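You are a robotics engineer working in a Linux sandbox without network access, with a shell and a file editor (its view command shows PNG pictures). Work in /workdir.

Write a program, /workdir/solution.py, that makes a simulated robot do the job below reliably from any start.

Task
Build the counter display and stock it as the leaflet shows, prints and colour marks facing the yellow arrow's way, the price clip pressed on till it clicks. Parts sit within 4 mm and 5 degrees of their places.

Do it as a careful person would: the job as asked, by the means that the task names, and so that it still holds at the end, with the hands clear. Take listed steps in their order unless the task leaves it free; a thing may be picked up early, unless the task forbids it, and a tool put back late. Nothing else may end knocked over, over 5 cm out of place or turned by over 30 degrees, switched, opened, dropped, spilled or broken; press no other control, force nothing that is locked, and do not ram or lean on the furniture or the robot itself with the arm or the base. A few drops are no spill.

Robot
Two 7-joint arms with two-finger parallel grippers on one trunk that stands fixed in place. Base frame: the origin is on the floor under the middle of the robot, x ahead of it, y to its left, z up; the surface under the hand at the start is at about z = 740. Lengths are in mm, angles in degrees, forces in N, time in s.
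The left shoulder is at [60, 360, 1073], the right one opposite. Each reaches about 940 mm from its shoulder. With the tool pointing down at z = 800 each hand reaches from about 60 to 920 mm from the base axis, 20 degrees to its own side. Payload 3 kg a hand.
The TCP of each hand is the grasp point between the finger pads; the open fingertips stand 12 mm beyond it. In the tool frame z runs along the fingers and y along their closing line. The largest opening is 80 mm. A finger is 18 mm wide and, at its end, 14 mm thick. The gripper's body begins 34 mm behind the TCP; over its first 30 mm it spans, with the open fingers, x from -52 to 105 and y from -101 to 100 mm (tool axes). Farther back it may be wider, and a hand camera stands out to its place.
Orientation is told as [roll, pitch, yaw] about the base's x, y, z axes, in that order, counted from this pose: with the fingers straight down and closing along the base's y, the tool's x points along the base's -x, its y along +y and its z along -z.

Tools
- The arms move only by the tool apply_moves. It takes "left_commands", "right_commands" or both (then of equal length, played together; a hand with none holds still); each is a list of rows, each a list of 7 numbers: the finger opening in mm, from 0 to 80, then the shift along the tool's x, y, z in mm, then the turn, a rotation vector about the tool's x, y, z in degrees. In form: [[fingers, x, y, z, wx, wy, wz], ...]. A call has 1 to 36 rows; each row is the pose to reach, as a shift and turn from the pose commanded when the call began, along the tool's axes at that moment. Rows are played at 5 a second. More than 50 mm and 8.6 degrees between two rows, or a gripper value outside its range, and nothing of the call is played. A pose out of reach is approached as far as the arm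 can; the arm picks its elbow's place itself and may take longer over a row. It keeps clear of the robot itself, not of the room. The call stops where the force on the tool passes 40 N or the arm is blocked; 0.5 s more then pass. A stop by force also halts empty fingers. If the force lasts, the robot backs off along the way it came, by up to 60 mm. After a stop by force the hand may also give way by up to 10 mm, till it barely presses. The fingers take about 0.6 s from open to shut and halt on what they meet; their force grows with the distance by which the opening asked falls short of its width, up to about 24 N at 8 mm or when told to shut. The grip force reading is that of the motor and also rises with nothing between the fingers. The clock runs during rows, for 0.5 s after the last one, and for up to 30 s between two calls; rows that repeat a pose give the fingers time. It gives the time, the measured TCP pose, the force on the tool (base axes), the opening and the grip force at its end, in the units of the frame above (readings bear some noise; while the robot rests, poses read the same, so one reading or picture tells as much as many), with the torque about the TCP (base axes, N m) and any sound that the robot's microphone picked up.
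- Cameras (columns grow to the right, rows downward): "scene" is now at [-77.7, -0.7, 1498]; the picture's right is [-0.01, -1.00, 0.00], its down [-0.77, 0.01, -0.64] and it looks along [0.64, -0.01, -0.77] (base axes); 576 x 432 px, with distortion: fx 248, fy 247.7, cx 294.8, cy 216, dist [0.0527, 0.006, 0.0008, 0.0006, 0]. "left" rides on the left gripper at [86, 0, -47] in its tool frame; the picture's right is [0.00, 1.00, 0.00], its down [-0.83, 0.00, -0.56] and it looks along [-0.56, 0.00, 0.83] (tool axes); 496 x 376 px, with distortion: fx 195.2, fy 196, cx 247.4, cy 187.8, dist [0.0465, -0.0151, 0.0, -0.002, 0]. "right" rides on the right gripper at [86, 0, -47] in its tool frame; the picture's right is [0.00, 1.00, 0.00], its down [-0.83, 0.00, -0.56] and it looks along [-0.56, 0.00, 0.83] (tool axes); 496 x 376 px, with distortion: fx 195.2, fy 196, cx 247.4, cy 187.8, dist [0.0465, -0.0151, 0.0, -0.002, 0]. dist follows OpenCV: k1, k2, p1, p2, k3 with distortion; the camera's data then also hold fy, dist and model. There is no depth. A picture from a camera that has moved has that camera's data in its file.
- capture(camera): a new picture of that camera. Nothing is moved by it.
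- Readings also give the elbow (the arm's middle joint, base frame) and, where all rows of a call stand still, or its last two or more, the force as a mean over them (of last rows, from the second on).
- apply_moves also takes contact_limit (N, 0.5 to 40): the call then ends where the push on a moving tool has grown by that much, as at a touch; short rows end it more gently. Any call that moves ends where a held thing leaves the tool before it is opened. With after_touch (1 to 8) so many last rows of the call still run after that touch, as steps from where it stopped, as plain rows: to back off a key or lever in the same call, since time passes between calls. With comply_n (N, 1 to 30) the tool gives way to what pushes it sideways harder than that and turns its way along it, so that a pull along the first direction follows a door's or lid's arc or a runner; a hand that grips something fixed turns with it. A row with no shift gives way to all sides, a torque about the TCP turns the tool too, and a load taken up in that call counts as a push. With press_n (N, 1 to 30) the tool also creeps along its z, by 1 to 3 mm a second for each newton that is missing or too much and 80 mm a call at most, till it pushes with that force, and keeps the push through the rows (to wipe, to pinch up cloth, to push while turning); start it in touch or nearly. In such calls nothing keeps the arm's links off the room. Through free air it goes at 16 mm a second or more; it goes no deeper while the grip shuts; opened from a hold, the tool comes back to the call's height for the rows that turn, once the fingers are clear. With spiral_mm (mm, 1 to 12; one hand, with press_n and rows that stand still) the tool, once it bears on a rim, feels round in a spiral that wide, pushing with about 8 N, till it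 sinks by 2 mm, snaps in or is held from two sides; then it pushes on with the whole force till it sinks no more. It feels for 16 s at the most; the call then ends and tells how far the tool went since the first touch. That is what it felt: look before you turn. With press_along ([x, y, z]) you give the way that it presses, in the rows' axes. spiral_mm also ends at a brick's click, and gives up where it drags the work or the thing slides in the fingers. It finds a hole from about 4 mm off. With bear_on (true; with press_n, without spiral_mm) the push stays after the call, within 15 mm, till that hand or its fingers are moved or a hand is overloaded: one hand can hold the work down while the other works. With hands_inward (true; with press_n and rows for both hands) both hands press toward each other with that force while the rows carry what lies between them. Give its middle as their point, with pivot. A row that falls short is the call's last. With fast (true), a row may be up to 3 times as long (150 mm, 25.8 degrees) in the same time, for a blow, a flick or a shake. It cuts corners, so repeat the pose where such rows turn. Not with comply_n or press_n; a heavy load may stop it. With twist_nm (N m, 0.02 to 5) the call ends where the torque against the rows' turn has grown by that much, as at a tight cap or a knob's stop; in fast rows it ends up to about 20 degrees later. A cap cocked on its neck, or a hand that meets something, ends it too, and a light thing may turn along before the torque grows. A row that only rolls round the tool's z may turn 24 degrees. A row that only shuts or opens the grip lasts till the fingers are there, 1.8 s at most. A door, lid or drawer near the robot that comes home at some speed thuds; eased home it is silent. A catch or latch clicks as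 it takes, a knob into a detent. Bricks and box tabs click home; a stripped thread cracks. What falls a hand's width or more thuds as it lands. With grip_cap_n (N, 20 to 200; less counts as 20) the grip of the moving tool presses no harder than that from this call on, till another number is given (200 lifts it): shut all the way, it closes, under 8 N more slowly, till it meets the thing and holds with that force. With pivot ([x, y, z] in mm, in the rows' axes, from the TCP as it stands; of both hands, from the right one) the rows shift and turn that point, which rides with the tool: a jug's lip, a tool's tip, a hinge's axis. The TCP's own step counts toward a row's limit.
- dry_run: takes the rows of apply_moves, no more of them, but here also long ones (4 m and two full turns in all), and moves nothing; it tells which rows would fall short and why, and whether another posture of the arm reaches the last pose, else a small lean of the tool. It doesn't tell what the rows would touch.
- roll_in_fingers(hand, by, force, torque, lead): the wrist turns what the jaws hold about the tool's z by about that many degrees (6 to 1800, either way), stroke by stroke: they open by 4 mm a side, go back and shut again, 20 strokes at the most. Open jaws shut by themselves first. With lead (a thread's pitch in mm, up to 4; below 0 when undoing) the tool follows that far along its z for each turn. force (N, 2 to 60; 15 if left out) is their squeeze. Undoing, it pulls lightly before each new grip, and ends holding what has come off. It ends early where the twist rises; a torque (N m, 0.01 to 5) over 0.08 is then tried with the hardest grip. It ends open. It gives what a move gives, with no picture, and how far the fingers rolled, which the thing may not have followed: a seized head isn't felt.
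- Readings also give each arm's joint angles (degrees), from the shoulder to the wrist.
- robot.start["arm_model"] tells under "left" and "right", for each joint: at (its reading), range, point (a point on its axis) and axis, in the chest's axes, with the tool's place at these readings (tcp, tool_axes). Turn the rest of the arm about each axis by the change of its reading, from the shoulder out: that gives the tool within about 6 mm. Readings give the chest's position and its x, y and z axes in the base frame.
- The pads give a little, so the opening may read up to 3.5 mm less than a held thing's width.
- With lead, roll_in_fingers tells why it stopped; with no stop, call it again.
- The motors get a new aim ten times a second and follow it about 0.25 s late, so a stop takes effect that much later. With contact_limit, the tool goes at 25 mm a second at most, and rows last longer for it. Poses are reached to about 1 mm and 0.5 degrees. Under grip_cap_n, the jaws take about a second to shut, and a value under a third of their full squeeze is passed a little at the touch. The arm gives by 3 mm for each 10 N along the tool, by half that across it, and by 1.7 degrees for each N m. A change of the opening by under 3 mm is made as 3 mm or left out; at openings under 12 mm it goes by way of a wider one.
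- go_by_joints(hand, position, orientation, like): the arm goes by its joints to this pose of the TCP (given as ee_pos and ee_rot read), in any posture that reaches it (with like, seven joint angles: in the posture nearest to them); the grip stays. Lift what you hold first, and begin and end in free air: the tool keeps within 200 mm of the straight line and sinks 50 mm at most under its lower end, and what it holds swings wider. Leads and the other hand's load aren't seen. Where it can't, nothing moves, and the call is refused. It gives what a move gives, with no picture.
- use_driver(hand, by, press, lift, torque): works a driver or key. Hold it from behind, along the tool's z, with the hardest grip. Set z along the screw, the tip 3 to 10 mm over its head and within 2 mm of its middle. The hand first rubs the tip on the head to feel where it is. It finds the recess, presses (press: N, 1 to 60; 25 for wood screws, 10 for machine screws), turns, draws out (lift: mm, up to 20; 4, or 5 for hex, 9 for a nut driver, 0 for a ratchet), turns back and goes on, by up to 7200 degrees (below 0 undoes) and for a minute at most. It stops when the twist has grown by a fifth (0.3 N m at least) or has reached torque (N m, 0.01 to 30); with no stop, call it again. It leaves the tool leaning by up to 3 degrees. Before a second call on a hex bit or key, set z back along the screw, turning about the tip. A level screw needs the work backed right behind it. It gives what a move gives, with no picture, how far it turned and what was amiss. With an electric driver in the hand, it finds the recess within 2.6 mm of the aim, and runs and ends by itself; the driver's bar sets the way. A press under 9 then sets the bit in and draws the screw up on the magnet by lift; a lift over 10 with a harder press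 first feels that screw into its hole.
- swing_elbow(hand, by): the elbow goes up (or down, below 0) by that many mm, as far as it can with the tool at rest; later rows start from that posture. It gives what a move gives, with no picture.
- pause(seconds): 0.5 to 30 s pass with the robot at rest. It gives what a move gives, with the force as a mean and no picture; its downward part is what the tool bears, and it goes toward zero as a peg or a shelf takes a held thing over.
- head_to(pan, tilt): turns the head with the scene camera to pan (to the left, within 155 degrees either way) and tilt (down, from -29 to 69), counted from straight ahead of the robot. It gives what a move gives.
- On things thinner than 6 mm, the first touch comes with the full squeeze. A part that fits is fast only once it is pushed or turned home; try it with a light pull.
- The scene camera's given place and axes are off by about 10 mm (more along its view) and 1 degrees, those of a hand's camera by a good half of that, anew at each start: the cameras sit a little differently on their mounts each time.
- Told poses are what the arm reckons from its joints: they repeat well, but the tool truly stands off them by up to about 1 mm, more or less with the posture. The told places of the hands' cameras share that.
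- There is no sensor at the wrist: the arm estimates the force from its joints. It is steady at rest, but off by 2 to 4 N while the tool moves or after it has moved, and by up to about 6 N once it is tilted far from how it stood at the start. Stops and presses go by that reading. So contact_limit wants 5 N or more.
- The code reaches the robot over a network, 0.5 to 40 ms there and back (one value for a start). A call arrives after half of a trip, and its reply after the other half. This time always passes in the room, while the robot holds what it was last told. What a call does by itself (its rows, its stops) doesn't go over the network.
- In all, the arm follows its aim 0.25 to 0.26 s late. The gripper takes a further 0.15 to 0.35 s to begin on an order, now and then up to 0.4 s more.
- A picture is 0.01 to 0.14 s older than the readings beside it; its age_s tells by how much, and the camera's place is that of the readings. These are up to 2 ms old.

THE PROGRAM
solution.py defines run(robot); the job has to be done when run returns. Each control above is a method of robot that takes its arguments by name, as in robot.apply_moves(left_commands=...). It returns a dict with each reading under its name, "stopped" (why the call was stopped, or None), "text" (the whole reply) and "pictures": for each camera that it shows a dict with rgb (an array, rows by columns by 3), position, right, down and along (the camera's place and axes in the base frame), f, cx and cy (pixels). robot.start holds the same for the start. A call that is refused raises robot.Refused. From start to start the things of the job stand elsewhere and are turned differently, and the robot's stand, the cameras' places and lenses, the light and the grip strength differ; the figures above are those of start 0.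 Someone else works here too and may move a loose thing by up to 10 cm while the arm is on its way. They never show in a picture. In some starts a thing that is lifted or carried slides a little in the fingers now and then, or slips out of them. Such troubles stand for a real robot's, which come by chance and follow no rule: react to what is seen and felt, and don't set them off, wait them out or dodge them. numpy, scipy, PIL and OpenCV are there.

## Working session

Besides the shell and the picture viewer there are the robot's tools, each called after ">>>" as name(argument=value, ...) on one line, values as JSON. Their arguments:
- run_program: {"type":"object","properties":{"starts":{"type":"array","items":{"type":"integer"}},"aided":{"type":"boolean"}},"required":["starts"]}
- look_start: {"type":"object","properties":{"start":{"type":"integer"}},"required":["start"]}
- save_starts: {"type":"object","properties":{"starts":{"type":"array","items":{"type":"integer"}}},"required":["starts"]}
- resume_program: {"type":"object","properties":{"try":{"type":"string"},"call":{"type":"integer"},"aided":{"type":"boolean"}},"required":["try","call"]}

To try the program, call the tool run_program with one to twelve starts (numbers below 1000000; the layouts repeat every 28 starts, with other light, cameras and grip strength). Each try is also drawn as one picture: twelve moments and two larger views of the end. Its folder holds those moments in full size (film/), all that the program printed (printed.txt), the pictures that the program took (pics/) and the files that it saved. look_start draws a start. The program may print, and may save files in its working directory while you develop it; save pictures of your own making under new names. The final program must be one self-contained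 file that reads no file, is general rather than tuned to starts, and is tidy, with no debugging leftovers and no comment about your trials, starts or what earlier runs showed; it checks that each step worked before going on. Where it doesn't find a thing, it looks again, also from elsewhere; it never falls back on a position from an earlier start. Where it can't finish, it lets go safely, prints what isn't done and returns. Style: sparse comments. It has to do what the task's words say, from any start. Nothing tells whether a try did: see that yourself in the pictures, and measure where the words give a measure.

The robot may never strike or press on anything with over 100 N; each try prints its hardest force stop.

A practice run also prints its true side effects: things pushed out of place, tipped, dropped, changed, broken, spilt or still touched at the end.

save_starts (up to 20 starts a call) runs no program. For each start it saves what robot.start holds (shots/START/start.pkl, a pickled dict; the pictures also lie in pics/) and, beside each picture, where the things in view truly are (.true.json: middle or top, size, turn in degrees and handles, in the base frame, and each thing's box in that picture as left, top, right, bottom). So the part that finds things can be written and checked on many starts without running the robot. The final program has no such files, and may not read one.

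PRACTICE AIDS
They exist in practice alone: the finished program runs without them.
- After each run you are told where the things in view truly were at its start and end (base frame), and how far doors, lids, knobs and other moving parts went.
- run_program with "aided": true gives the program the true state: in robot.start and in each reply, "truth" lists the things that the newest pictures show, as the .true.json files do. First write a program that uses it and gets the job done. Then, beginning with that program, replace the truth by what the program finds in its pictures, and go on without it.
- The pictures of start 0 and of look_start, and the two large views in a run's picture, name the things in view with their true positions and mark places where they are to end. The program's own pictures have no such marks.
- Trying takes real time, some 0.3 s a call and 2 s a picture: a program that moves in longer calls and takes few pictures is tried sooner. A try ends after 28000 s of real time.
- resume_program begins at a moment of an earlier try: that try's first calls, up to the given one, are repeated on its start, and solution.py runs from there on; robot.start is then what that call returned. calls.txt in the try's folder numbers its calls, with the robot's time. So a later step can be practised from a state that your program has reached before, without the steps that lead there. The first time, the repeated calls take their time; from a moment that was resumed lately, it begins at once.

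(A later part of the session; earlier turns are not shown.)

View /workdir/v/a.png

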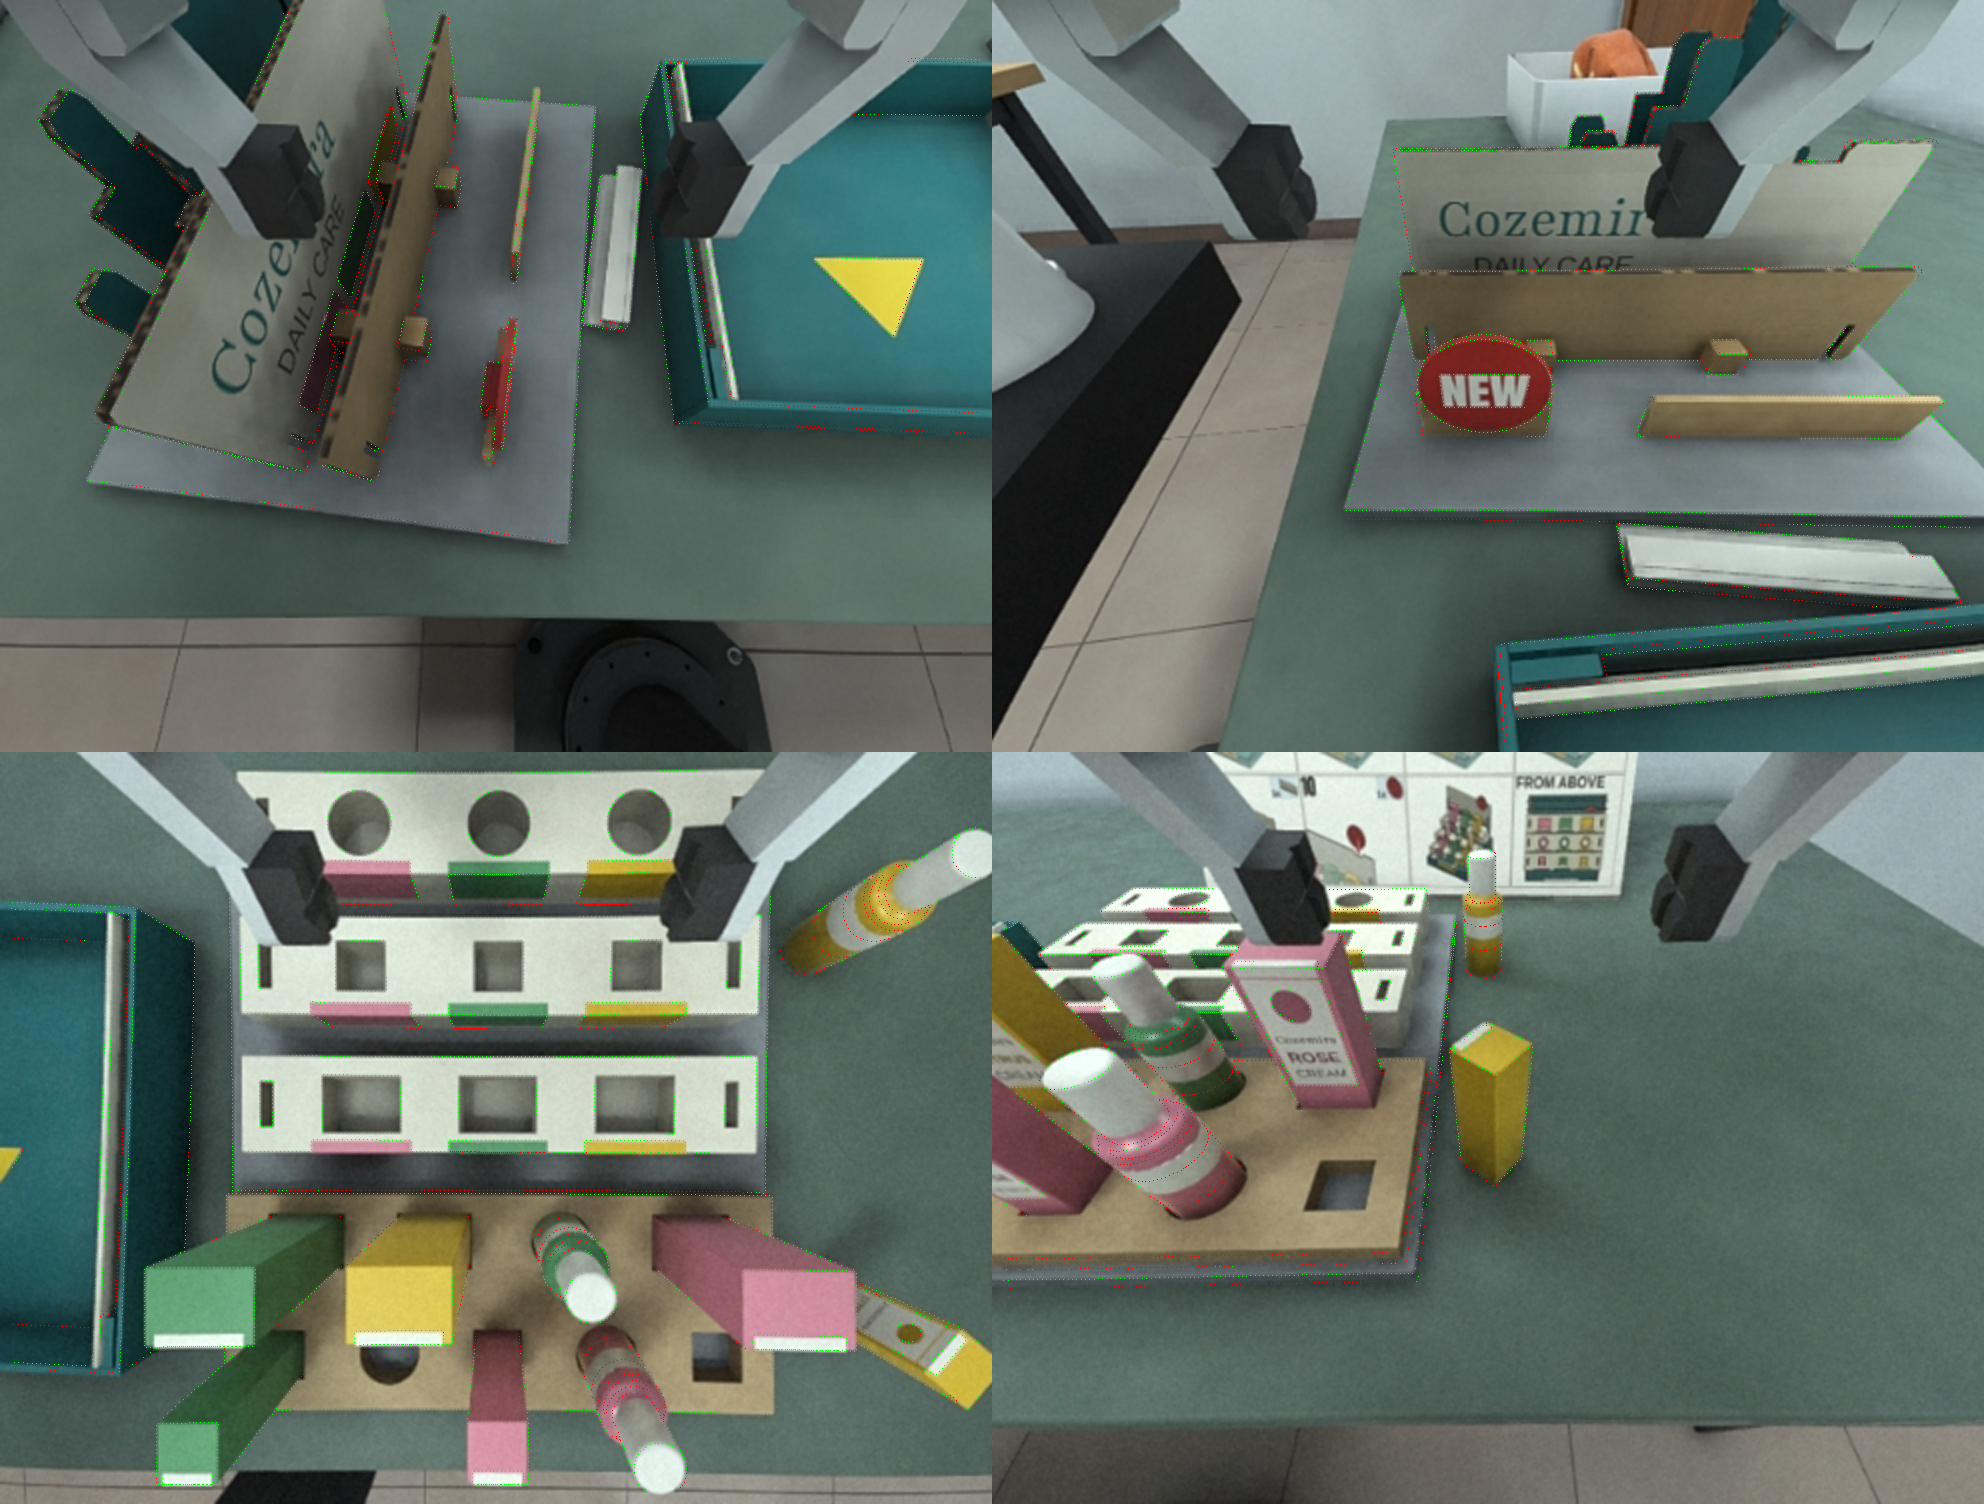

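```bash
cd /workdir; ls; wc -l src/*; cat src/a_geom.py
```

```text
ba.py
base0.py
cal0.pkl
dev.py
meas.py
pics
runs
shots
solution.py
src
start0
t1.pkl
t1.py
tools.py
v
  242 src/a_geom.py
  133 src/b_models.py
  248 src/c_vision.py
  623 total
"""Builds the counter display and stocks it as its leaflet shows.

Every part is found by fitting a model of it to the hand cameras' pictures. A part's frame has x to
the right as a customer sees it, y to the back and z up. Lengths are in mm, angles in degrees.
"""
import itertools

import cv2
import numpy as np
from scipy.spatial.transform import Rotation

TABLE = 740.0
PLATE = 9.0
UP = np.array([0.0, 0.0, 1.0])


# ---------------------------------------------------------------- poses

def frame(x=0.0, y=0.0, z=0.0, yaw=0.0, pitch=0.0, roll=0.0):
    cr, cp, cy = np.cos(np.radians([roll, pitch, yaw]))
    sr, sp, sy = np.sin(np.radians([roll, pitch, yaw]))
    return np.array([[cy * cp, cy * sp * sr - sy * cr, cy * sp * cr + sy * sr, x],
                     [sy * cp, sy * sp * sr + cy * cr, sy * sp * cr - cy * sr, y],
                     [-sp, cp * sr, cp * cr, z],
                     [0.0, 0.0, 0.0, 1.0]])


DOWN = np.diag([-1.0, 1.0, -1.0, 1.0])


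def tool(x=0.0, y=0.0, z=0.0, yaw=0.0, pitch=0.0, roll=0.0):
    """A hand pose. Yaw is where its camera faces; with pitch the wrist leans that way."""
    return frame(x, y, z, yaw, pitch, roll) @ DOWN


def inv(pose):
    out = np.eye(4)
    out[:3, :3] = pose[:3, :3].T
    out[:3, 3] = -pose[:3, :3].T @ pose[:3, 3]
    return out


def apply(pose, points):
    return np.asarray(points, float) @ pose[:3, :3].T + pose[:3, 3]


def twist(vector):
    out = np.eye(4)
    out[:3, :3] = cv2.Rodrigues(np.radians(np.asarray(vector[3:], float)))[0]
    out[:3, 3] = vector[:3]
    return out


def untwist(pose):
    return np.r_[pose[:3, 3], Rotation.from_matrix(pose[:3, :3]).as_rotvec(degrees=True)]


def shifted(pose, by):
    out = pose.copy()
    out[:3, 3] += by
    return out


def raised(pose, by):
    return shifted(pose, by * UP)


def at_height(pose, z):
    return raised(pose, z - pose[2, 3])


def heading(vector):
    return float(np.degrees(np.arctan2(vector[1], vector[0])))


def wrap(angle):
    return (angle + 180.0) % 360.0 - 180.0


def apart(a, b):
    """Distance and angle between two poses."""
    step = untwist(inv(a) @ b)
    return np.linalg.norm(step[:3]), np.linalg.norm(step[3:])


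def between(a, b, share):
    return a @ twist(untwist(inv(a) @ b) * share)


# ---------------------------------------------------------------- shapes

COLOURS = {
    'table': (85, 105, 98), 'teal': (45, 115, 122), 'white': (225, 220, 212), 'card': (200, 198, 188),
    'plate': (125, 128, 142), 'wood': (165, 135, 98), 'flute': (100, 85, 70), 'red': (170, 45, 45),
    'pink': (225, 135, 168), 'green': (85, 160, 105), 'yellow': (228, 190, 60), 'hollow': (100, 96, 88),
    'slot': (25, 38, 38), 'clip': (200, 200, 202), 'price': (205, 185, 75), 'paper': (200, 195, 190),
    'hand': (120, 120, 125), 'label': (215, 212, 208), 'letters': (190, 130, 130)}
MATERIAL = {name: i for i, name in enumerate(COLOURS)}
PALETTE = np.array(list(COLOURS.values()), np.float32)


class Prism:
    """A convex outline drawn out along one axis."""

    def __init__(self, outline, axis, low, high, material, rim=None):
        outline = np.array(outline, float)
        count = len(outline)
        across = [i for i in range(3) if i != axis]
        self.corners = np.zeros((2 * count, 3))
        self.corners[:, across] = np.tile(outline, (2, 1))
        self.corners[:, axis] = np.repeat([low, high], count)
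        side = np.roll(outline, -1, 0) - outline
        out = side[:, ::-1] * [1, -1] / np.linalg.norm(side, axis=1)[:, None]
        out *= np.sign(((outline - outline.mean(0)) * out).sum(1))[:, None]
        self.normals = np.zeros((count + 2, 3))
        self.normals[:count, across] = out
        self.normals[count:, axis] = -1, 1
        self.offsets = np.r_[(out * outline).sum(1), -low, high]
        self.materials = np.array([MATERIAL[rim or material]] * count + [MATERIAL[material]] * 2)
        self.middle = self.corners.mean(0)
        self.radius = np.linalg.norm(self.corners - self.middle, axis=1).max()
        ring = np.arange(count)
        ahead = np.roll(ring, -1)
        self.round = count > 8
        self.edges = [(a, b, a, count) for a, b in zip(ring, ahead)]
        if high - low > 0.3:
            self.edges += [(a + count, b + count, a, count + 1) for a, b in zip(ring, ahead)]
            self.edges += [(b, b + count, a, b) for a, b in zip(ring, ahead)]
        else:
            self.edges = [(a, b, count, count + 1) for a, b in zip(ring, ahead)]


def rectangle(u0, u1, v0, v1):
    return [(u0, v0), (u1, v0), (u1, v1), (u0, v1)]


def circle(u, v, radius, count=24):
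    angles = np.arange(count) * 2 * np.pi / count
    radius *= 1 + (np.pi / count) ** 2 / 3
    return np.c_[u + radius * np.cos(angles), v + radius * np.sin(angles)]


def box(x0, x1, y0, y1, z0, z1, material, axis=2, rim=None):
    spans = [sorted(s) for s in ((x0, x1), (y0, y1), (z0, z1))]
    along = spans.pop(axis)
    return Prism(rectangle(*spans[0], *spans[1]), axis, *along, material, rim)


def decal(outline, axis, level, material, layer=1):
    return Prism(outline, axis, level - 0.04 * layer, level + 0.04 * layer, material)


class Shape:
    """Prisms for what the cameras see, and blocks (x0, x1, y0, y1, z0, z1) for what a hand can hit."""

    def __init__(self, prisms, blocks=None):
        self.prisms = prisms
        if blocks is None:
            blocks = [np.c_[p.corners.min(0), p.corners.max(0)].ravel() for p in prisms]
            blocks = [b for b in blocks if (b[1::2] - b[::2]).min() > 0.5]
        blocks = np.array(blocks, float).reshape(-1, 3, 2)
        self.centres, self.halves = blocks.mean(2), abs(blocks[..., 1] - blocks[..., 0]) / 2
        self.corners = np.vstack([p.corners for p in prisms])
        self.low, self.high = self.corners.min(0), self.corners.max(0)
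        self.middle = (self.low + self.high) / 2
        self.radius = np.linalg.norm(self.high - self.middle)
        self.ends = np.array([p.corners[list(e[:2])] for p in prisms for e in p.edges])
        self.faces = np.array([p.normals[list(e[2:])] for p in prisms for e in p.edges])
        self.smooth = np.array([p.round and max(e[2:]) < len(p.normals) - 2 for p in prisms for e in p.edges])


class Thing:
    def __init__(self, name, shape, pose):
        self.name, self.shape, self.pose = name, shape, pose

    @property
    def middle(self):
        return apply(self.pose, self.shape.middle)

    @property
    def corners(self):
        return apply(self.pose, self.shape.corners)

    def at(self, pose):
        return Thing(self.name, self.shape, pose)


def cast(origin, rays, things):
    """Depth, thing, material and upward part of the normal where unit rays first hit."""
    with np.errstate(divide='ignore', invalid='ignore'):
        depth = np.where(rays[:, 2] < -1e-3, (TABLE - origin[2]) / rays[:, 2], 1e5)
        owner = np.full(len(rays), -1)
        material = np.full(len(rays), MATERIAL['table'])
        facing = np.ones(len(rays))
        for number, thing in enumerate(things):
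            start = apply(inv(thing.pose), origin)
            local = rays @ thing.pose[:3, :3]
            near = np.flatnonzero(passes(start, local, thing.shape))
            if not len(near):
                continue
            local = local[near]
            for prism in thing.shape.prisms:
                some = np.flatnonzero(passes(start, local, prism))
                if not len(some):
                    continue
                slope = local[some] @ prism.normals.T
                reach = (prism.offsets - prism.normals @ start) / (slope + 1e-12)
                entering = np.where(slope < 0, reach, -1e9)
                face, enter = entering.argmax(1), entering.max(1)
                leave = np.where(slope >= 0, reach, 1e9).min(1)
                hit = (enter < leave) & (enter > 0) & (enter < depth[near[some]])
                index, face = near[some[hit]], face[hit]
                depth[index], owner[index], material[index] = enter[hit], number, prism.materials[face]
                facing[index] = prism.normals[face] @ thing.pose[2, :3]
    return depth, owner, material, facing


def passes(start, rays, body):
    to = body.middle - start
    gap = to @ to - body.radius ** 2
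    return rays @ to > np.sqrt(gap) if gap > 0 else np.ones(len(rays), bool)


def blocks_of(things):
    centres = np.vstack([apply(t.pose, t.shape.centres) for t in things])
    axes = np.vstack([np.tile(t.pose[:3, :3], (len(t.shape.centres), 1, 1)) for t in things])
    return centres, axes, np.vstack([t.shape.halves for t in things])


def gap_between(first, second, far=40.0):
    """A lower bound of the distance between two sets of blocks; below zero they overlap."""
    (ca, ra, ha), (cb, rb, hb) = first, second
    ea, eb = (abs(ra) @ ha[..., None])[..., 0], (abs(rb) @ hb[..., None])[..., 0]
    i, j = np.nonzero((abs(ca[:, None] - cb) - ea[:, None] - eb).max(2) < far)
    if not len(i):
        return far
    a, b = ra[i].transpose(0, 2, 1), rb[j].transpose(0, 2, 1)
    axes = np.concatenate([a, b, np.cross(a[:, :, None], b[:, None]).reshape(-1, 9, 3)], 1)
    length = np.linalg.norm(axes, axis=2)
    gaps = (abs(axes @ (ca[i] - cb[j])[..., None]) - abs(axes @ ra[i]) @ ha[i][..., None]
            - abs(axes @ rb[j]) @ hb[j][..., None])[..., 0]
    return min(far, np.where(length > 0.05, gaps / np.maximum(length, 0.05), -1e3).max(1).min())
```

```bash
cd /workdir; cat src/b_models.py; cat src/c_vision.py
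```

```text
# ---------------------------------------------------------------- the parts

SIDE = 111.5
POCKETS = {'pink': -66.0, 'green': 0.0, 'yellow': 66.0}
STEPS = {'lip balm': (-68.5, 36.0), 'serum': (-19.5, 72.0), 'cream': (29.5, 108.0)}
SIZES = {'cream': (36.0, 26.0, 84.0), 'serum': (28.0, 28.0, 78.0), 'lip balm': (22.0, 22.0, 72.0)}


def base_shape(w=117.5, d=109.3, h=36.0, wall=3.0, floor=3.0, inner=104.7, lining=3.0, stop=-82.0,
               arrow=-9.0, point=-59.0, half=30.0):
    parts = [box(-w, w, -d, d, 0, floor, 'teal'), box(-w, w, -d, wall - d, floor, h, 'teal'),
             box(-w, w, d - wall, d, floor, h, 'teal'),
             decal([(-half, arrow), (half, arrow), (0, point)], 2, floor, 'yellow')]
    for s in (-1, 1):
        parts += [box(s * (w - wall), s * w, wall - d, d - wall, floor, h, 'teal'),
                  box(s * inner, s * (inner + lining), wall - d, d - wall, floor, h, 'white'),
                  box(s * (inner + lining), s * (w - wall), wall - d, stop, floor, h, 'teal'),
                  box(s * (inner + lining), s * (w - wall), stop, d - wall, floor, h - 8, 'slot')]
    return Shape(parts, [(-w, w, -d, d, 0, floor), (-w, w, -d, wall - d, 0, h), (-w, w, d - wall, d, 0, h),
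                         (-w, -inner, -d, d, 0, h), (inner, w, -d, d, 0, h)])


def wing_shape(front=-93.3, back=93.3, post=54.0, behind=73.0, top=200.0, ledge=90.0, slot=2.4, low=171.0,
               deep=66.0, tab=10.0, rise=26.0, step=24.5):
    outlines = [rectangle(post, behind, 0, low), rectangle(post, 63.5 - slot, low, top),
                rectangle(63.5 + slot, behind, low, top), rectangle(behind, back, 0, deep),
                rectangle(behind, 82.5 - slot, deep, ledge), rectangle(82.5 + slot, back, deep, ledge)]
    for y, z in STEPS.values():
        outlines += [rectangle(front if z < 40 else y - step, post if z > 100 else y + 49 - step, 0, z),
                     [(y - tab, z), (y + tab, z), (y + tab, z + rise - 5), (y + tab - 2.5, z + rise),
                      (y - tab + 2.5, z + rise), (y - tab, z + rise - 5)]]
    return Shape([Prism(o, 0, -2, 2, 'teal', 'flute') for o in outlines])


def slotted(height, slot, material, w=123.0, gap=2.4):
    outlines = [rectangle(-w, w, slot, height), rectangle(gap - SIDE, SIDE - gap, 0, slot),
                rectangle(-w, -SIDE - gap, 0, slot), rectangle(SIDE + gap, w, 0, slot)]
    return [Prism(o, 1, -2, 2, material, 'flute') for o in outlines]


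def brace_shape(top=56.0, slot=22.0, w=123.0):
    return Shape(slotted(top, slot, 'wood', w))


def header_shape(top=100.0, slot=22.0, w=123.0, notch=92.0, left=64.0, right=86.0, bar=30.0, low=6.0, high=24.0):
    parts = slotted(notch, slot, 'card', w)
    parts += [Prism(rectangle(a, b, notch, top), 1, -2, 2, 'card', 'flute') for a, b in ((-w, left), (right, w))]
    parts += [decal(rectangle(x - bar, x + bar, low, high), 1, -2, colour) for colour, x in POCKETS.items()]
    return Shape(parts)


def topper_shape(r=28.0, face=-5.5, thick=3.0, back=5.5, w=10.0, roof=-1.0, under=-5.0, foot=-18.0, lip=2.0):
    return Shape([Prism(circle(0, 0, r, 32), 1, face, face + thick, 'red'),
                  box(-w, w, face + thick, back, under, roof, 'red'), box(-w, w, back - lip, back, foot, under, 'red'),
                  decal(rectangle(-18, 18, -10, 10), 1, face, 'letters')],
                 [(-r, r, face, face + thick, -14, 14), (-14, 14, face, face + thick, -r, r),
                  (-21, 21, face, face + thick, -21, 21), (-w, w, face, back, foot, roof)])


def clip_shape(w=55.0, face=-4.7, back=4.7, plate=2.0, lip=2.0, roof=3.0, drop=24.0, short=15.0):
    return Shape([box(-w, w, face, face + plate, -drop, 0, 'clip'), box(-w, w, face + plate, back - lip, -roof, 0, 'clip'),
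                  box(-w, w, back - lip, back, -short, 0, 'clip'),
                  decal(rectangle(2 - w, w - 2, 2 - drop, -2), 1, face, 'price')])


def tier_shape(kind, w=123.0, d=23.0, h=26.0, play=1.0, mark=24.0, band=-17.3, slot=3.0, long=11.0):
    width, depth, _ = SIZES[kind]
    parts = [box(-w, w, -d, d, 0, h, 'white')]
    parts += [decal(rectangle(x - slot, x + slot, -long, long), 2, h, 'hollow') for x in (-SIDE, SIDE)]
    for colour, x in POCKETS.items():
        u, v = width / 2 + play, depth / 2 + play
        parts += [decal(circle(x, 0, u) if kind == 'serum' else rectangle(x - u, x + u, -v, v), 2, h, 'hollow'),
                  decal(rectangle(x - mark, x + mark, -d, band), 2, h, colour),
                  decal(rectangle(x - mark, x + mark, 0, h), 1, -d, colour)]
    return Shape(parts)


def carton_shape(kind, colour, share=0.415, foot=0.325, strip=4.5):
    width, depth, height = SIZES[kind]
    u, v = width * share, depth / 2
    return Shape([box(-width / 2, width / 2, -v, v, 0, height, colour),
                  decal(rectangle(-u, u, height * foot, height), 1, -v, 'label'),
                  decal(circle(0, height * 0.825, width * 0.19, 12), 1, -v, colour, 2),
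                  decal(rectangle(-u, u, -v, strip - v), 2, height, 'label')])


def bottle_shape(colour, r=14.0, low=22.0, high=39.0, shoulder=49.0, neck=53.0, cap=9.0, top=78.0):
    rings = [(r, 0, low, colour), (r, low, high, 'label'), (r, high, shoulder, colour),
             (r - 2.5, shoulder, neck, colour), (cap, neck, top, 'label')]
    return Shape([Prism(circle(0, 0, radius), 2, z0, z1, material) for radius, z0, z1, material in rings],
                 [(-r, r, -r, r, 0, neck), (-cap, cap, -cap, cap, neck, top)])


def goods_shape(kind, colour):
    return bottle_shape(colour) if kind == 'serum' else carton_shape(kind, colour)


CARD_SLOTS = {'brace': -35.0, 'header': 0.0, 'near wing': 35.0, 'far wing': 70.0}


def rack_shape(w=138.5, front=-130.0, back=100.0, fin=-90.5, thick=1.5, left=-6.0, right=114.0, high=26.0,
               stand=-80.5, tall=30.0, comb=52.0, wide=8.0, teeth=15.0):
    parts = [box(-w, w, front, back, -PLATE, 0, 'plate'), box(left, right, fin - thick, fin + thick, 0, high, 'wood'),
             box(stand - 30, stand + 30, fin - thick, fin + thick, 0, tall, 'wood')]
    slots = [-52.0, *CARD_SLOTS.values(), 87.0]
    for x in (-comb, comb):
        parts += [box(x - wide, x + wide, a + 2.5, b - 2.5, 0, teeth, 'wood') for a, b in zip(slots, slots[1:])]
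    return Shape(parts)


def tray_shape(w=145.0, front=-160.0, back=169.0, u=141.0, near=-156.0, far=-45.0, h=10.5):
    return Shape([box(-w, w, front, back, -PLATE, 0, 'plate'), box(-u, u, near, far, 0, h, 'wood')])


def leaflet_shape(w=165.0, h=260.0):
    return Shape([box(-w, w, 0, 3, 0, h, 'paper')])


def hand_shape(opening):
    """A hand with its wrist and camera, in the tool's frame."""
    blocks = [(-23, 23, -102, 102, -70, -34), (-28, 28, -99, 99, -125, -70), (-53, -23, -18, 18, -84, -44),
              (23, 80, -7, 7, -100, -68), (70, 114, -19, 19, -86, -47), (-50, 50, -50, 50, -190, -110),
              (-62, 62, -100, 100, -150, -118), (-70, 70, -70, 70, -290, -190)]
    parts = [box(*b, 'hand') for b in blocks[:3] + blocks[5:]]
    for s in (-1, 1):
        y = opening / 2
        parts += [box(-9, 9, s * y, s * (y + 14), -7, 12, 'hand'),
                  Prism([(s * (y + a), z) for a, z in ((6, -7), (15, -7), (27, -34), (12, -34))], 0, -11, 11, 'hand')]
        blocks += [(-9, 9, s * y, s * (y + 14), -5, 12), (-10, 10, s * y, s * (y + 17), -13, -5),
                   (-11, 11, s * (y + 5), s * (y + 22), -23, -13), (-11, 11, s * (y + 5), s * (y + 27), -34, -23)]
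    return Shape(parts, blocks)


# ---------------------------------------------------------------- pictures

def shade(material, facing):
    return PALETTE[material] * (0.62 + 0.38 * np.clip(facing, -0.3, 1))[:, None]


class View:
    """A picture with its camera's pose and the hands that stood in front of it."""

    def __init__(self, picture, camera, mount, hands):
        axes = np.array([picture['right'], picture['down'], picture['along']], float).T
        left, _, right = np.linalg.svd(axes)
        self.told = np.eye(4)
        self.told[:3, :3], self.told[:3, 3] = left @ right, picture['position']
        self.pose = self.told @ mount
        self.camera, self.hands = camera, hands
        self.focal = np.array([picture['f'], picture.get('fy', picture['f'])])
        self.centre = np.array([picture['cx'], picture['cy']])
        self.lens = np.array(picture.get('dist', np.zeros(5)), float)
        self.image = np.asarray(picture['rgb'], np.float32)
        self.size = np.array(self.image.shape[1::-1])
        self.image = self.image * self.gain()
        self.maps = {}

    def gain(self):
        """Brings the table top to its usual colour."""
        pixels = np.mgrid[4:self.size[0]:6, 4:self.size[1]:6].reshape(2, -1).T
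        rays = self.rays(pixels)
        depth, owner, _, _ = cast(self.pose[:3, 3], rays, self.hands)
        x, y, _ = (self.pose[:3, 3] + rays * depth[:, None]).T
        seen = cv2.blur(self.image, (3, 3))[pixels[:, 1], pixels[:, 0]] + 1
        table = PALETTE[MATERIAL['table']]
        tint = np.log(seen / table)
        level = tint.mean(1)
        tint -= level[:, None]
        weight = (owner < 0) & (x > 200) & (x < 1000) & (abs(y) < 750) & (level > -0.9) & (level < 0.45)
        if weight.sum() < 30:
            return np.ones(3, np.float32)
        tint, level = tint[weight], level[weight]
        tries = tint[::max(1, len(tint) // 150)]
        votes = np.exp(-((tint[:, None] - tries) ** 2).sum(2) / 0.002).sum(0) * np.exp(-(tries ** 2).sum(1) / 0.06)
        close = ((tint - tries[votes.argmax()]) ** 2).sum(1) < 0.003
        return np.exp(-np.median(tint[close], 0) - np.percentile(level[close], 60)).astype(np.float32)

    def distort(self, xy):
        k1, k2, p1, p2, k3 = self.lens
        x, y = xy[..., 0], xy[..., 1]
        r = np.minimum(x * x + y * y, 3.5)
        return np.stack([x * k + 2 * p1 * x * y + p2 * (r + 2 * x * x),
                         y * k + 2 * p2 * x * y + p1 * (r + 2 * y * y)], -1)

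    def project(self, points, pose=None):
        local = apply(inv(self.pose if pose is None else pose), points)
        xy = np.where(local[..., 2:] > 8, local[..., :2] / np.maximum(local[..., 2:], 8), 9.0)
        return self.distort(np.clip(xy, -9, 9)) * self.focal + self.centre

    def rays(self, pixels):
        seen = (pixels - self.centre) / self.focal
        xy = seen.copy()
        for _ in range(5):
            xy += seen - self.distort(xy)
        rays = np.c_[xy, np.ones(len(xy))] @ self.pose[:3, :3].T
        return rays / np.linalg.norm(rays, axis=1)[:, None]

    def inside(self, pixels, border=2):
        return ((pixels >= border) & (pixels <= self.size - 1 - border)).all(-1)

    def sample(self, pixels, image=None):
        pixels = np.ascontiguousarray(pixels, np.float32)
        return cv2.remap(self.image if image is None else image, pixels, None, cv2.INTER_CUBIC,
                         borderMode=cv2.BORDER_REPLICATE)


class Edges:
    """Points on the edges that some things should show in a view, and the steps in colour found near them."""

    PITCH = 0.5

    def __init__(self, view, things, others, radius, spacing=3.5):
        self.view = view
        eye = view.pose[:3, 3]
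        found = [self.points_of(thing, eye, spacing) for thing in things]
        owner = np.concatenate([np.full(len(f[0]), i) for i, f in enumerate(found)])
        local, along, edge, share = (np.concatenate([f[i] for f in found]) for i in range(4))
        points = np.vstack([apply(t.pose, f[0]) for t, f in zip(things, found)])
        pixels = view.project(points)
        tangent = view.project(points + 0.5 * along) - pixels
        normal = tangent[:, ::-1] * [1, -1] / (np.linalg.norm(tangent, axis=1)[:, None] + 1e-9)
        keep = np.flatnonzero(view.inside(pixels, 5))
        probes = pixels[keep] + np.array([0, -0.9, 0.9, -3, 3])[:, None, None] * normal[keep]
        depth, _, material, facing = (a.reshape(5, -1) for a in cast(
            eye, view.rays(probes.reshape(-1, 2)), [*things, *others, *view.hands]))
        before, after = shade(material[1], facing[1]), shade(material[2], facing[2])
        step = np.linalg.norm(after - before, axis=1)
        good = ((depth[0] > np.linalg.norm(points[keep] - eye, axis=1) - 0.8) & (step > 22)
                & (material != MATERIAL['hand']).all(0))
        keep, before, after, step = keep[good], before[good], after[good], step[good]
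        order = np.unique(np.c_[np.round(pixels[keep] / 0.8), owner[keep]], axis=0, return_index=True)[1]
        keep, before, after, step = keep[order], before[order], after[order], step[order]
        self.owner, self.local, self.pixels, self.normal = owner[keep], local[keep], pixels[keep], normal[keep]
        self.edge, self.share = edge[keep], share[keep]
        self.find_steps(before, after, step, radius)

    def points_of(self, thing, eye, spacing):
        shape = thing.shape
        start, span = shape.ends[:, 0], shape.ends[:, 1] - shape.ends[:, 0]
        to_eye = apply(inv(thing.pose), eye) - start
        front = (shape.faces @ to_eye[..., None])[..., 0] > 0
        ends = np.clip(self.view.project(apply(thing.pose, shape.ends)), -300, 800)
        length = np.linalg.norm(ends[:, 1] - ends[:, 0], axis=1)
        counts = np.where(np.where(shape.smooth, front[:, 0] != front[:, 1], front.any(1)),
                          np.floor(length / spacing + np.arange(len(length)) * 0.618 % 1), 0).astype(int)
        edge = np.repeat(np.arange(len(counts)), counts)
        share = (np.arange(len(edge)) - np.repeat(np.cumsum(counts) - counts, counts) + 0.5) / counts[edge]
        along = span[edge] / np.linalg.norm(span[edge], axis=1)[:, None]
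        return start[edge] + share[:, None] * span[edge], along @ thing.pose[:3, :3].T, edge, share

    def find_steps(self, before, after, step, radius):
        half = int(np.ceil(radius / self.PITCH)) + 6
        offsets = np.arange(-half, half + 1) * self.PITCH
        self.offsets = offsets[5:-5]
        if not len(step):
            self.strength = self.place = np.zeros((0, len(self.offsets)))
            return
        line = self.pixels[:, None] + offsets[:, None] * self.normal[:, None]
        aside = self.normal[:, None, ::-1] * [1, -1]
        profile = sum(self.view.sample(line + k * aside) for k in (-1, 0, 1)) / 3
        way = (after - before) / step[:, None]
        slope = cv2.filter2D((profile @ way[..., None])[..., 0].astype(np.float32), -1,
                             np.array([[-0.25, -0.5, 0, 0.5, 0.25]], np.float32))
        left, peak, right = slope[:, 4:-6], slope[:, 5:-5], slope[:, 6:-4]
        alike = likeness(profile[:, 2:-8], before[:, None]) * likeness(profile[:, 8:-2], after[:, None])
        strength = np.clip((peak - 2.5) / (0.2 * step[:, None] + 2), 0, 1) * (0.25 + 0.75 * np.sqrt(alike))
        self.strength = np.where((peak > left) & (peak >= right) & self.view.inside(line[:, 5:-5]), strength, 0)
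        self.place = self.offsets + self.PITCH * np.clip(
            (right - left) / (2 * np.maximum(2 * peak - left - right, 1e-3)), -0.5, 0.5)


def likeness(seen, expected, tolerance=0.3):
    """How well colours agree, mostly by their tint."""
    ratio = np.log((np.maximum(seen, 0) + 15) / (expected + 15))
    level = ratio.mean(-1)
    return np.exp(-((ratio - level[..., None]) ** 2).sum(-1) / tolerance ** 2 - (level / 0.9) ** 2)


class Free:
    """A small motion that a fit may give to things or views: about one frame, or each about its own."""

    def __init__(self, members, sigma, about=None):
        self.members, self.about = list(members), about
        self.axes = np.flatnonzero(sigma)
        self.sigma = np.array(sigma, float)[self.axes]
        self.value = np.zeros(6)
        self.spread = np.array(sigma, float)

    def move(self, pose, value):
        if self.about is None:
            return pose @ twist(value)
        return self.about @ twist(value) @ inv(self.about) @ pose


def on_table(things, shift, turn, about=None):
    return Free(things, [shift, shift, 0, 0, 0, turn], frame(*(things[0].middle if about is None else about)))


def fit(views, things, frees, others=(), radii=(8, 3), tries=400):
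    """Moves the frees' members till the things' edges lie on the pictures'. Gives each thing's support."""
    others = [t for t in others if t not in things]
    first = {m: m.pose for m in [*views, *things, *(m for f in frees for m in f.members)]}
    slots = np.cumsum([0] + [len(f.axes) for f in frees])
    sigma = np.concatenate([f.sigma for f in frees] + [[]])

    def pose_of(member, state):
        pose = first[member]
        for free, start in zip(frees, slots):
            if member in free.members:
                value = np.zeros(6)
                value[free.axes] = (state * sigma)[start:start + len(free.axes)]
                pose = free.move(pose, value)
        return pose

    def slopes(edges, state):
        out = np.zeros((len(edges.owner), len(state)))
        for number in np.unique(edges.owner):
            rows, thing = np.flatnonzero(edges.owner == number), things[number]
            for free, start in zip(frees, slots):
                if thing in free.members or edges.view in free.members:
                    for k in range(start, start + len(free.axes)):
                        nudged = state.copy()
                        nudged[k] += 0.02 / sigma[k]
                        pixels = edges.view.project(apply(pose_of(thing, nudged), edges.local[rows]),
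                                                    pose_of(edges.view, nudged))
                        out[rows, k] = ((pixels - edges.pixels[rows]) * edges.normal[rows]).sum(1) * sigma[k] / 0.02
        return out

    state = np.zeros(len(sigma))
    for stage, radius in enumerate(radii):
        sets = [Edges(view, things, others, radius, 5 if radius > 6 else 3.5) for view in views]
        strength, place = np.vstack([e.strength for e in sets]), np.vstack([e.place for e in sets])
        jacobian = np.vstack([slopes(e, state) for e in sets])
        starts = [np.zeros(len(state))]
        if stage == 0 and tries and len(state) and len(strength):
            starts += promising(jacobian, strength, tries)
        step, match, information = max((settle(jacobian, strength, place, state, s, radius) for s in starts),
                                       key=lambda r: r[1].sum() - 2 * ((state + r[0]) ** 2).sum())
        state = state + step
        for member in first:
            member.pose = pose_of(member, state)
    spread = np.sqrt(np.diag(np.linalg.inv(information))) * sigma
    for free, start in zip(frees, slots):
        free.value[free.axes] = (state * sigma)[start:start + len(free.axes)]
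        free.spread[free.axes] = spread[start:start + len(free.axes)]
    owner = np.concatenate([e.owner for e in sets])
    return {t: (match[owner == i].sum() / ((owner == i).sum() + 3), int((owner == i).sum()))
            for i, t in enumerate(things)}


def promising(jacobian, strength, tries):
    """The few random steps that bring most edges near a step in colour."""
    some = slice(None, None, 1 + len(strength) // 500)
    wide = cv2.blur(cv2.dilate(strength[some].astype(np.float32), np.ones((1, 5))), (3, 1))
    wide = np.pad(wide, ((0, 0), (1, 1)))
    random = np.random.default_rng(0)
    steps = random.normal(size=(tries, jacobian.shape[1]))
    for scale in (0.3, 0.12, 0):
        index = np.clip(np.rint(steps @ jacobian[some].T / Edges.PITCH) + wide.shape[1] // 2, 0, wide.shape[1] - 1)
        best = steps[np.argsort(-wide[np.arange(len(wide)), index.astype(int)].sum(1))[:8]]
        steps = np.vstack([best, np.repeat(best, tries // 16, 0)
                           + scale * random.normal(size=(tries // 16 * 8, best.shape[1]))])
    return list(best[[0, 4]])


def settle(jacobian, strength, place, state, step, radius):
    order = np.argsort(-strength, axis=1)[:, :5]
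    strength, place = np.take_along_axis(strength, order, 1), np.take_along_axis(place, order, 1)
    information = np.eye(len(state))
    for width in np.r_[np.geomspace(1.5 if step.any() else radius / 2, 0.6, 7), 0.6, 0.6, 0.6]:
        weight = strength * np.exp(-0.5 * ((place - (jacobian @ step)[:, None]) / width) ** 2)
        total = weight.sum(1)
        goal = (weight * place).sum(1) / (total + 1e-9)
        weighted = jacobian * (total / (total + 0.25) / (width ** 2 + 0.6))[:, None]
        information = weighted.T @ jacobian + np.eye(len(state))
        step = np.linalg.solve(information, weighted.T @ goal - state)
    near = np.exp(-0.5 * ((place - (jacobian @ step)[:, None]) / 0.8) ** 2)
    return step, (strength * near).max(1, initial=0), information
```

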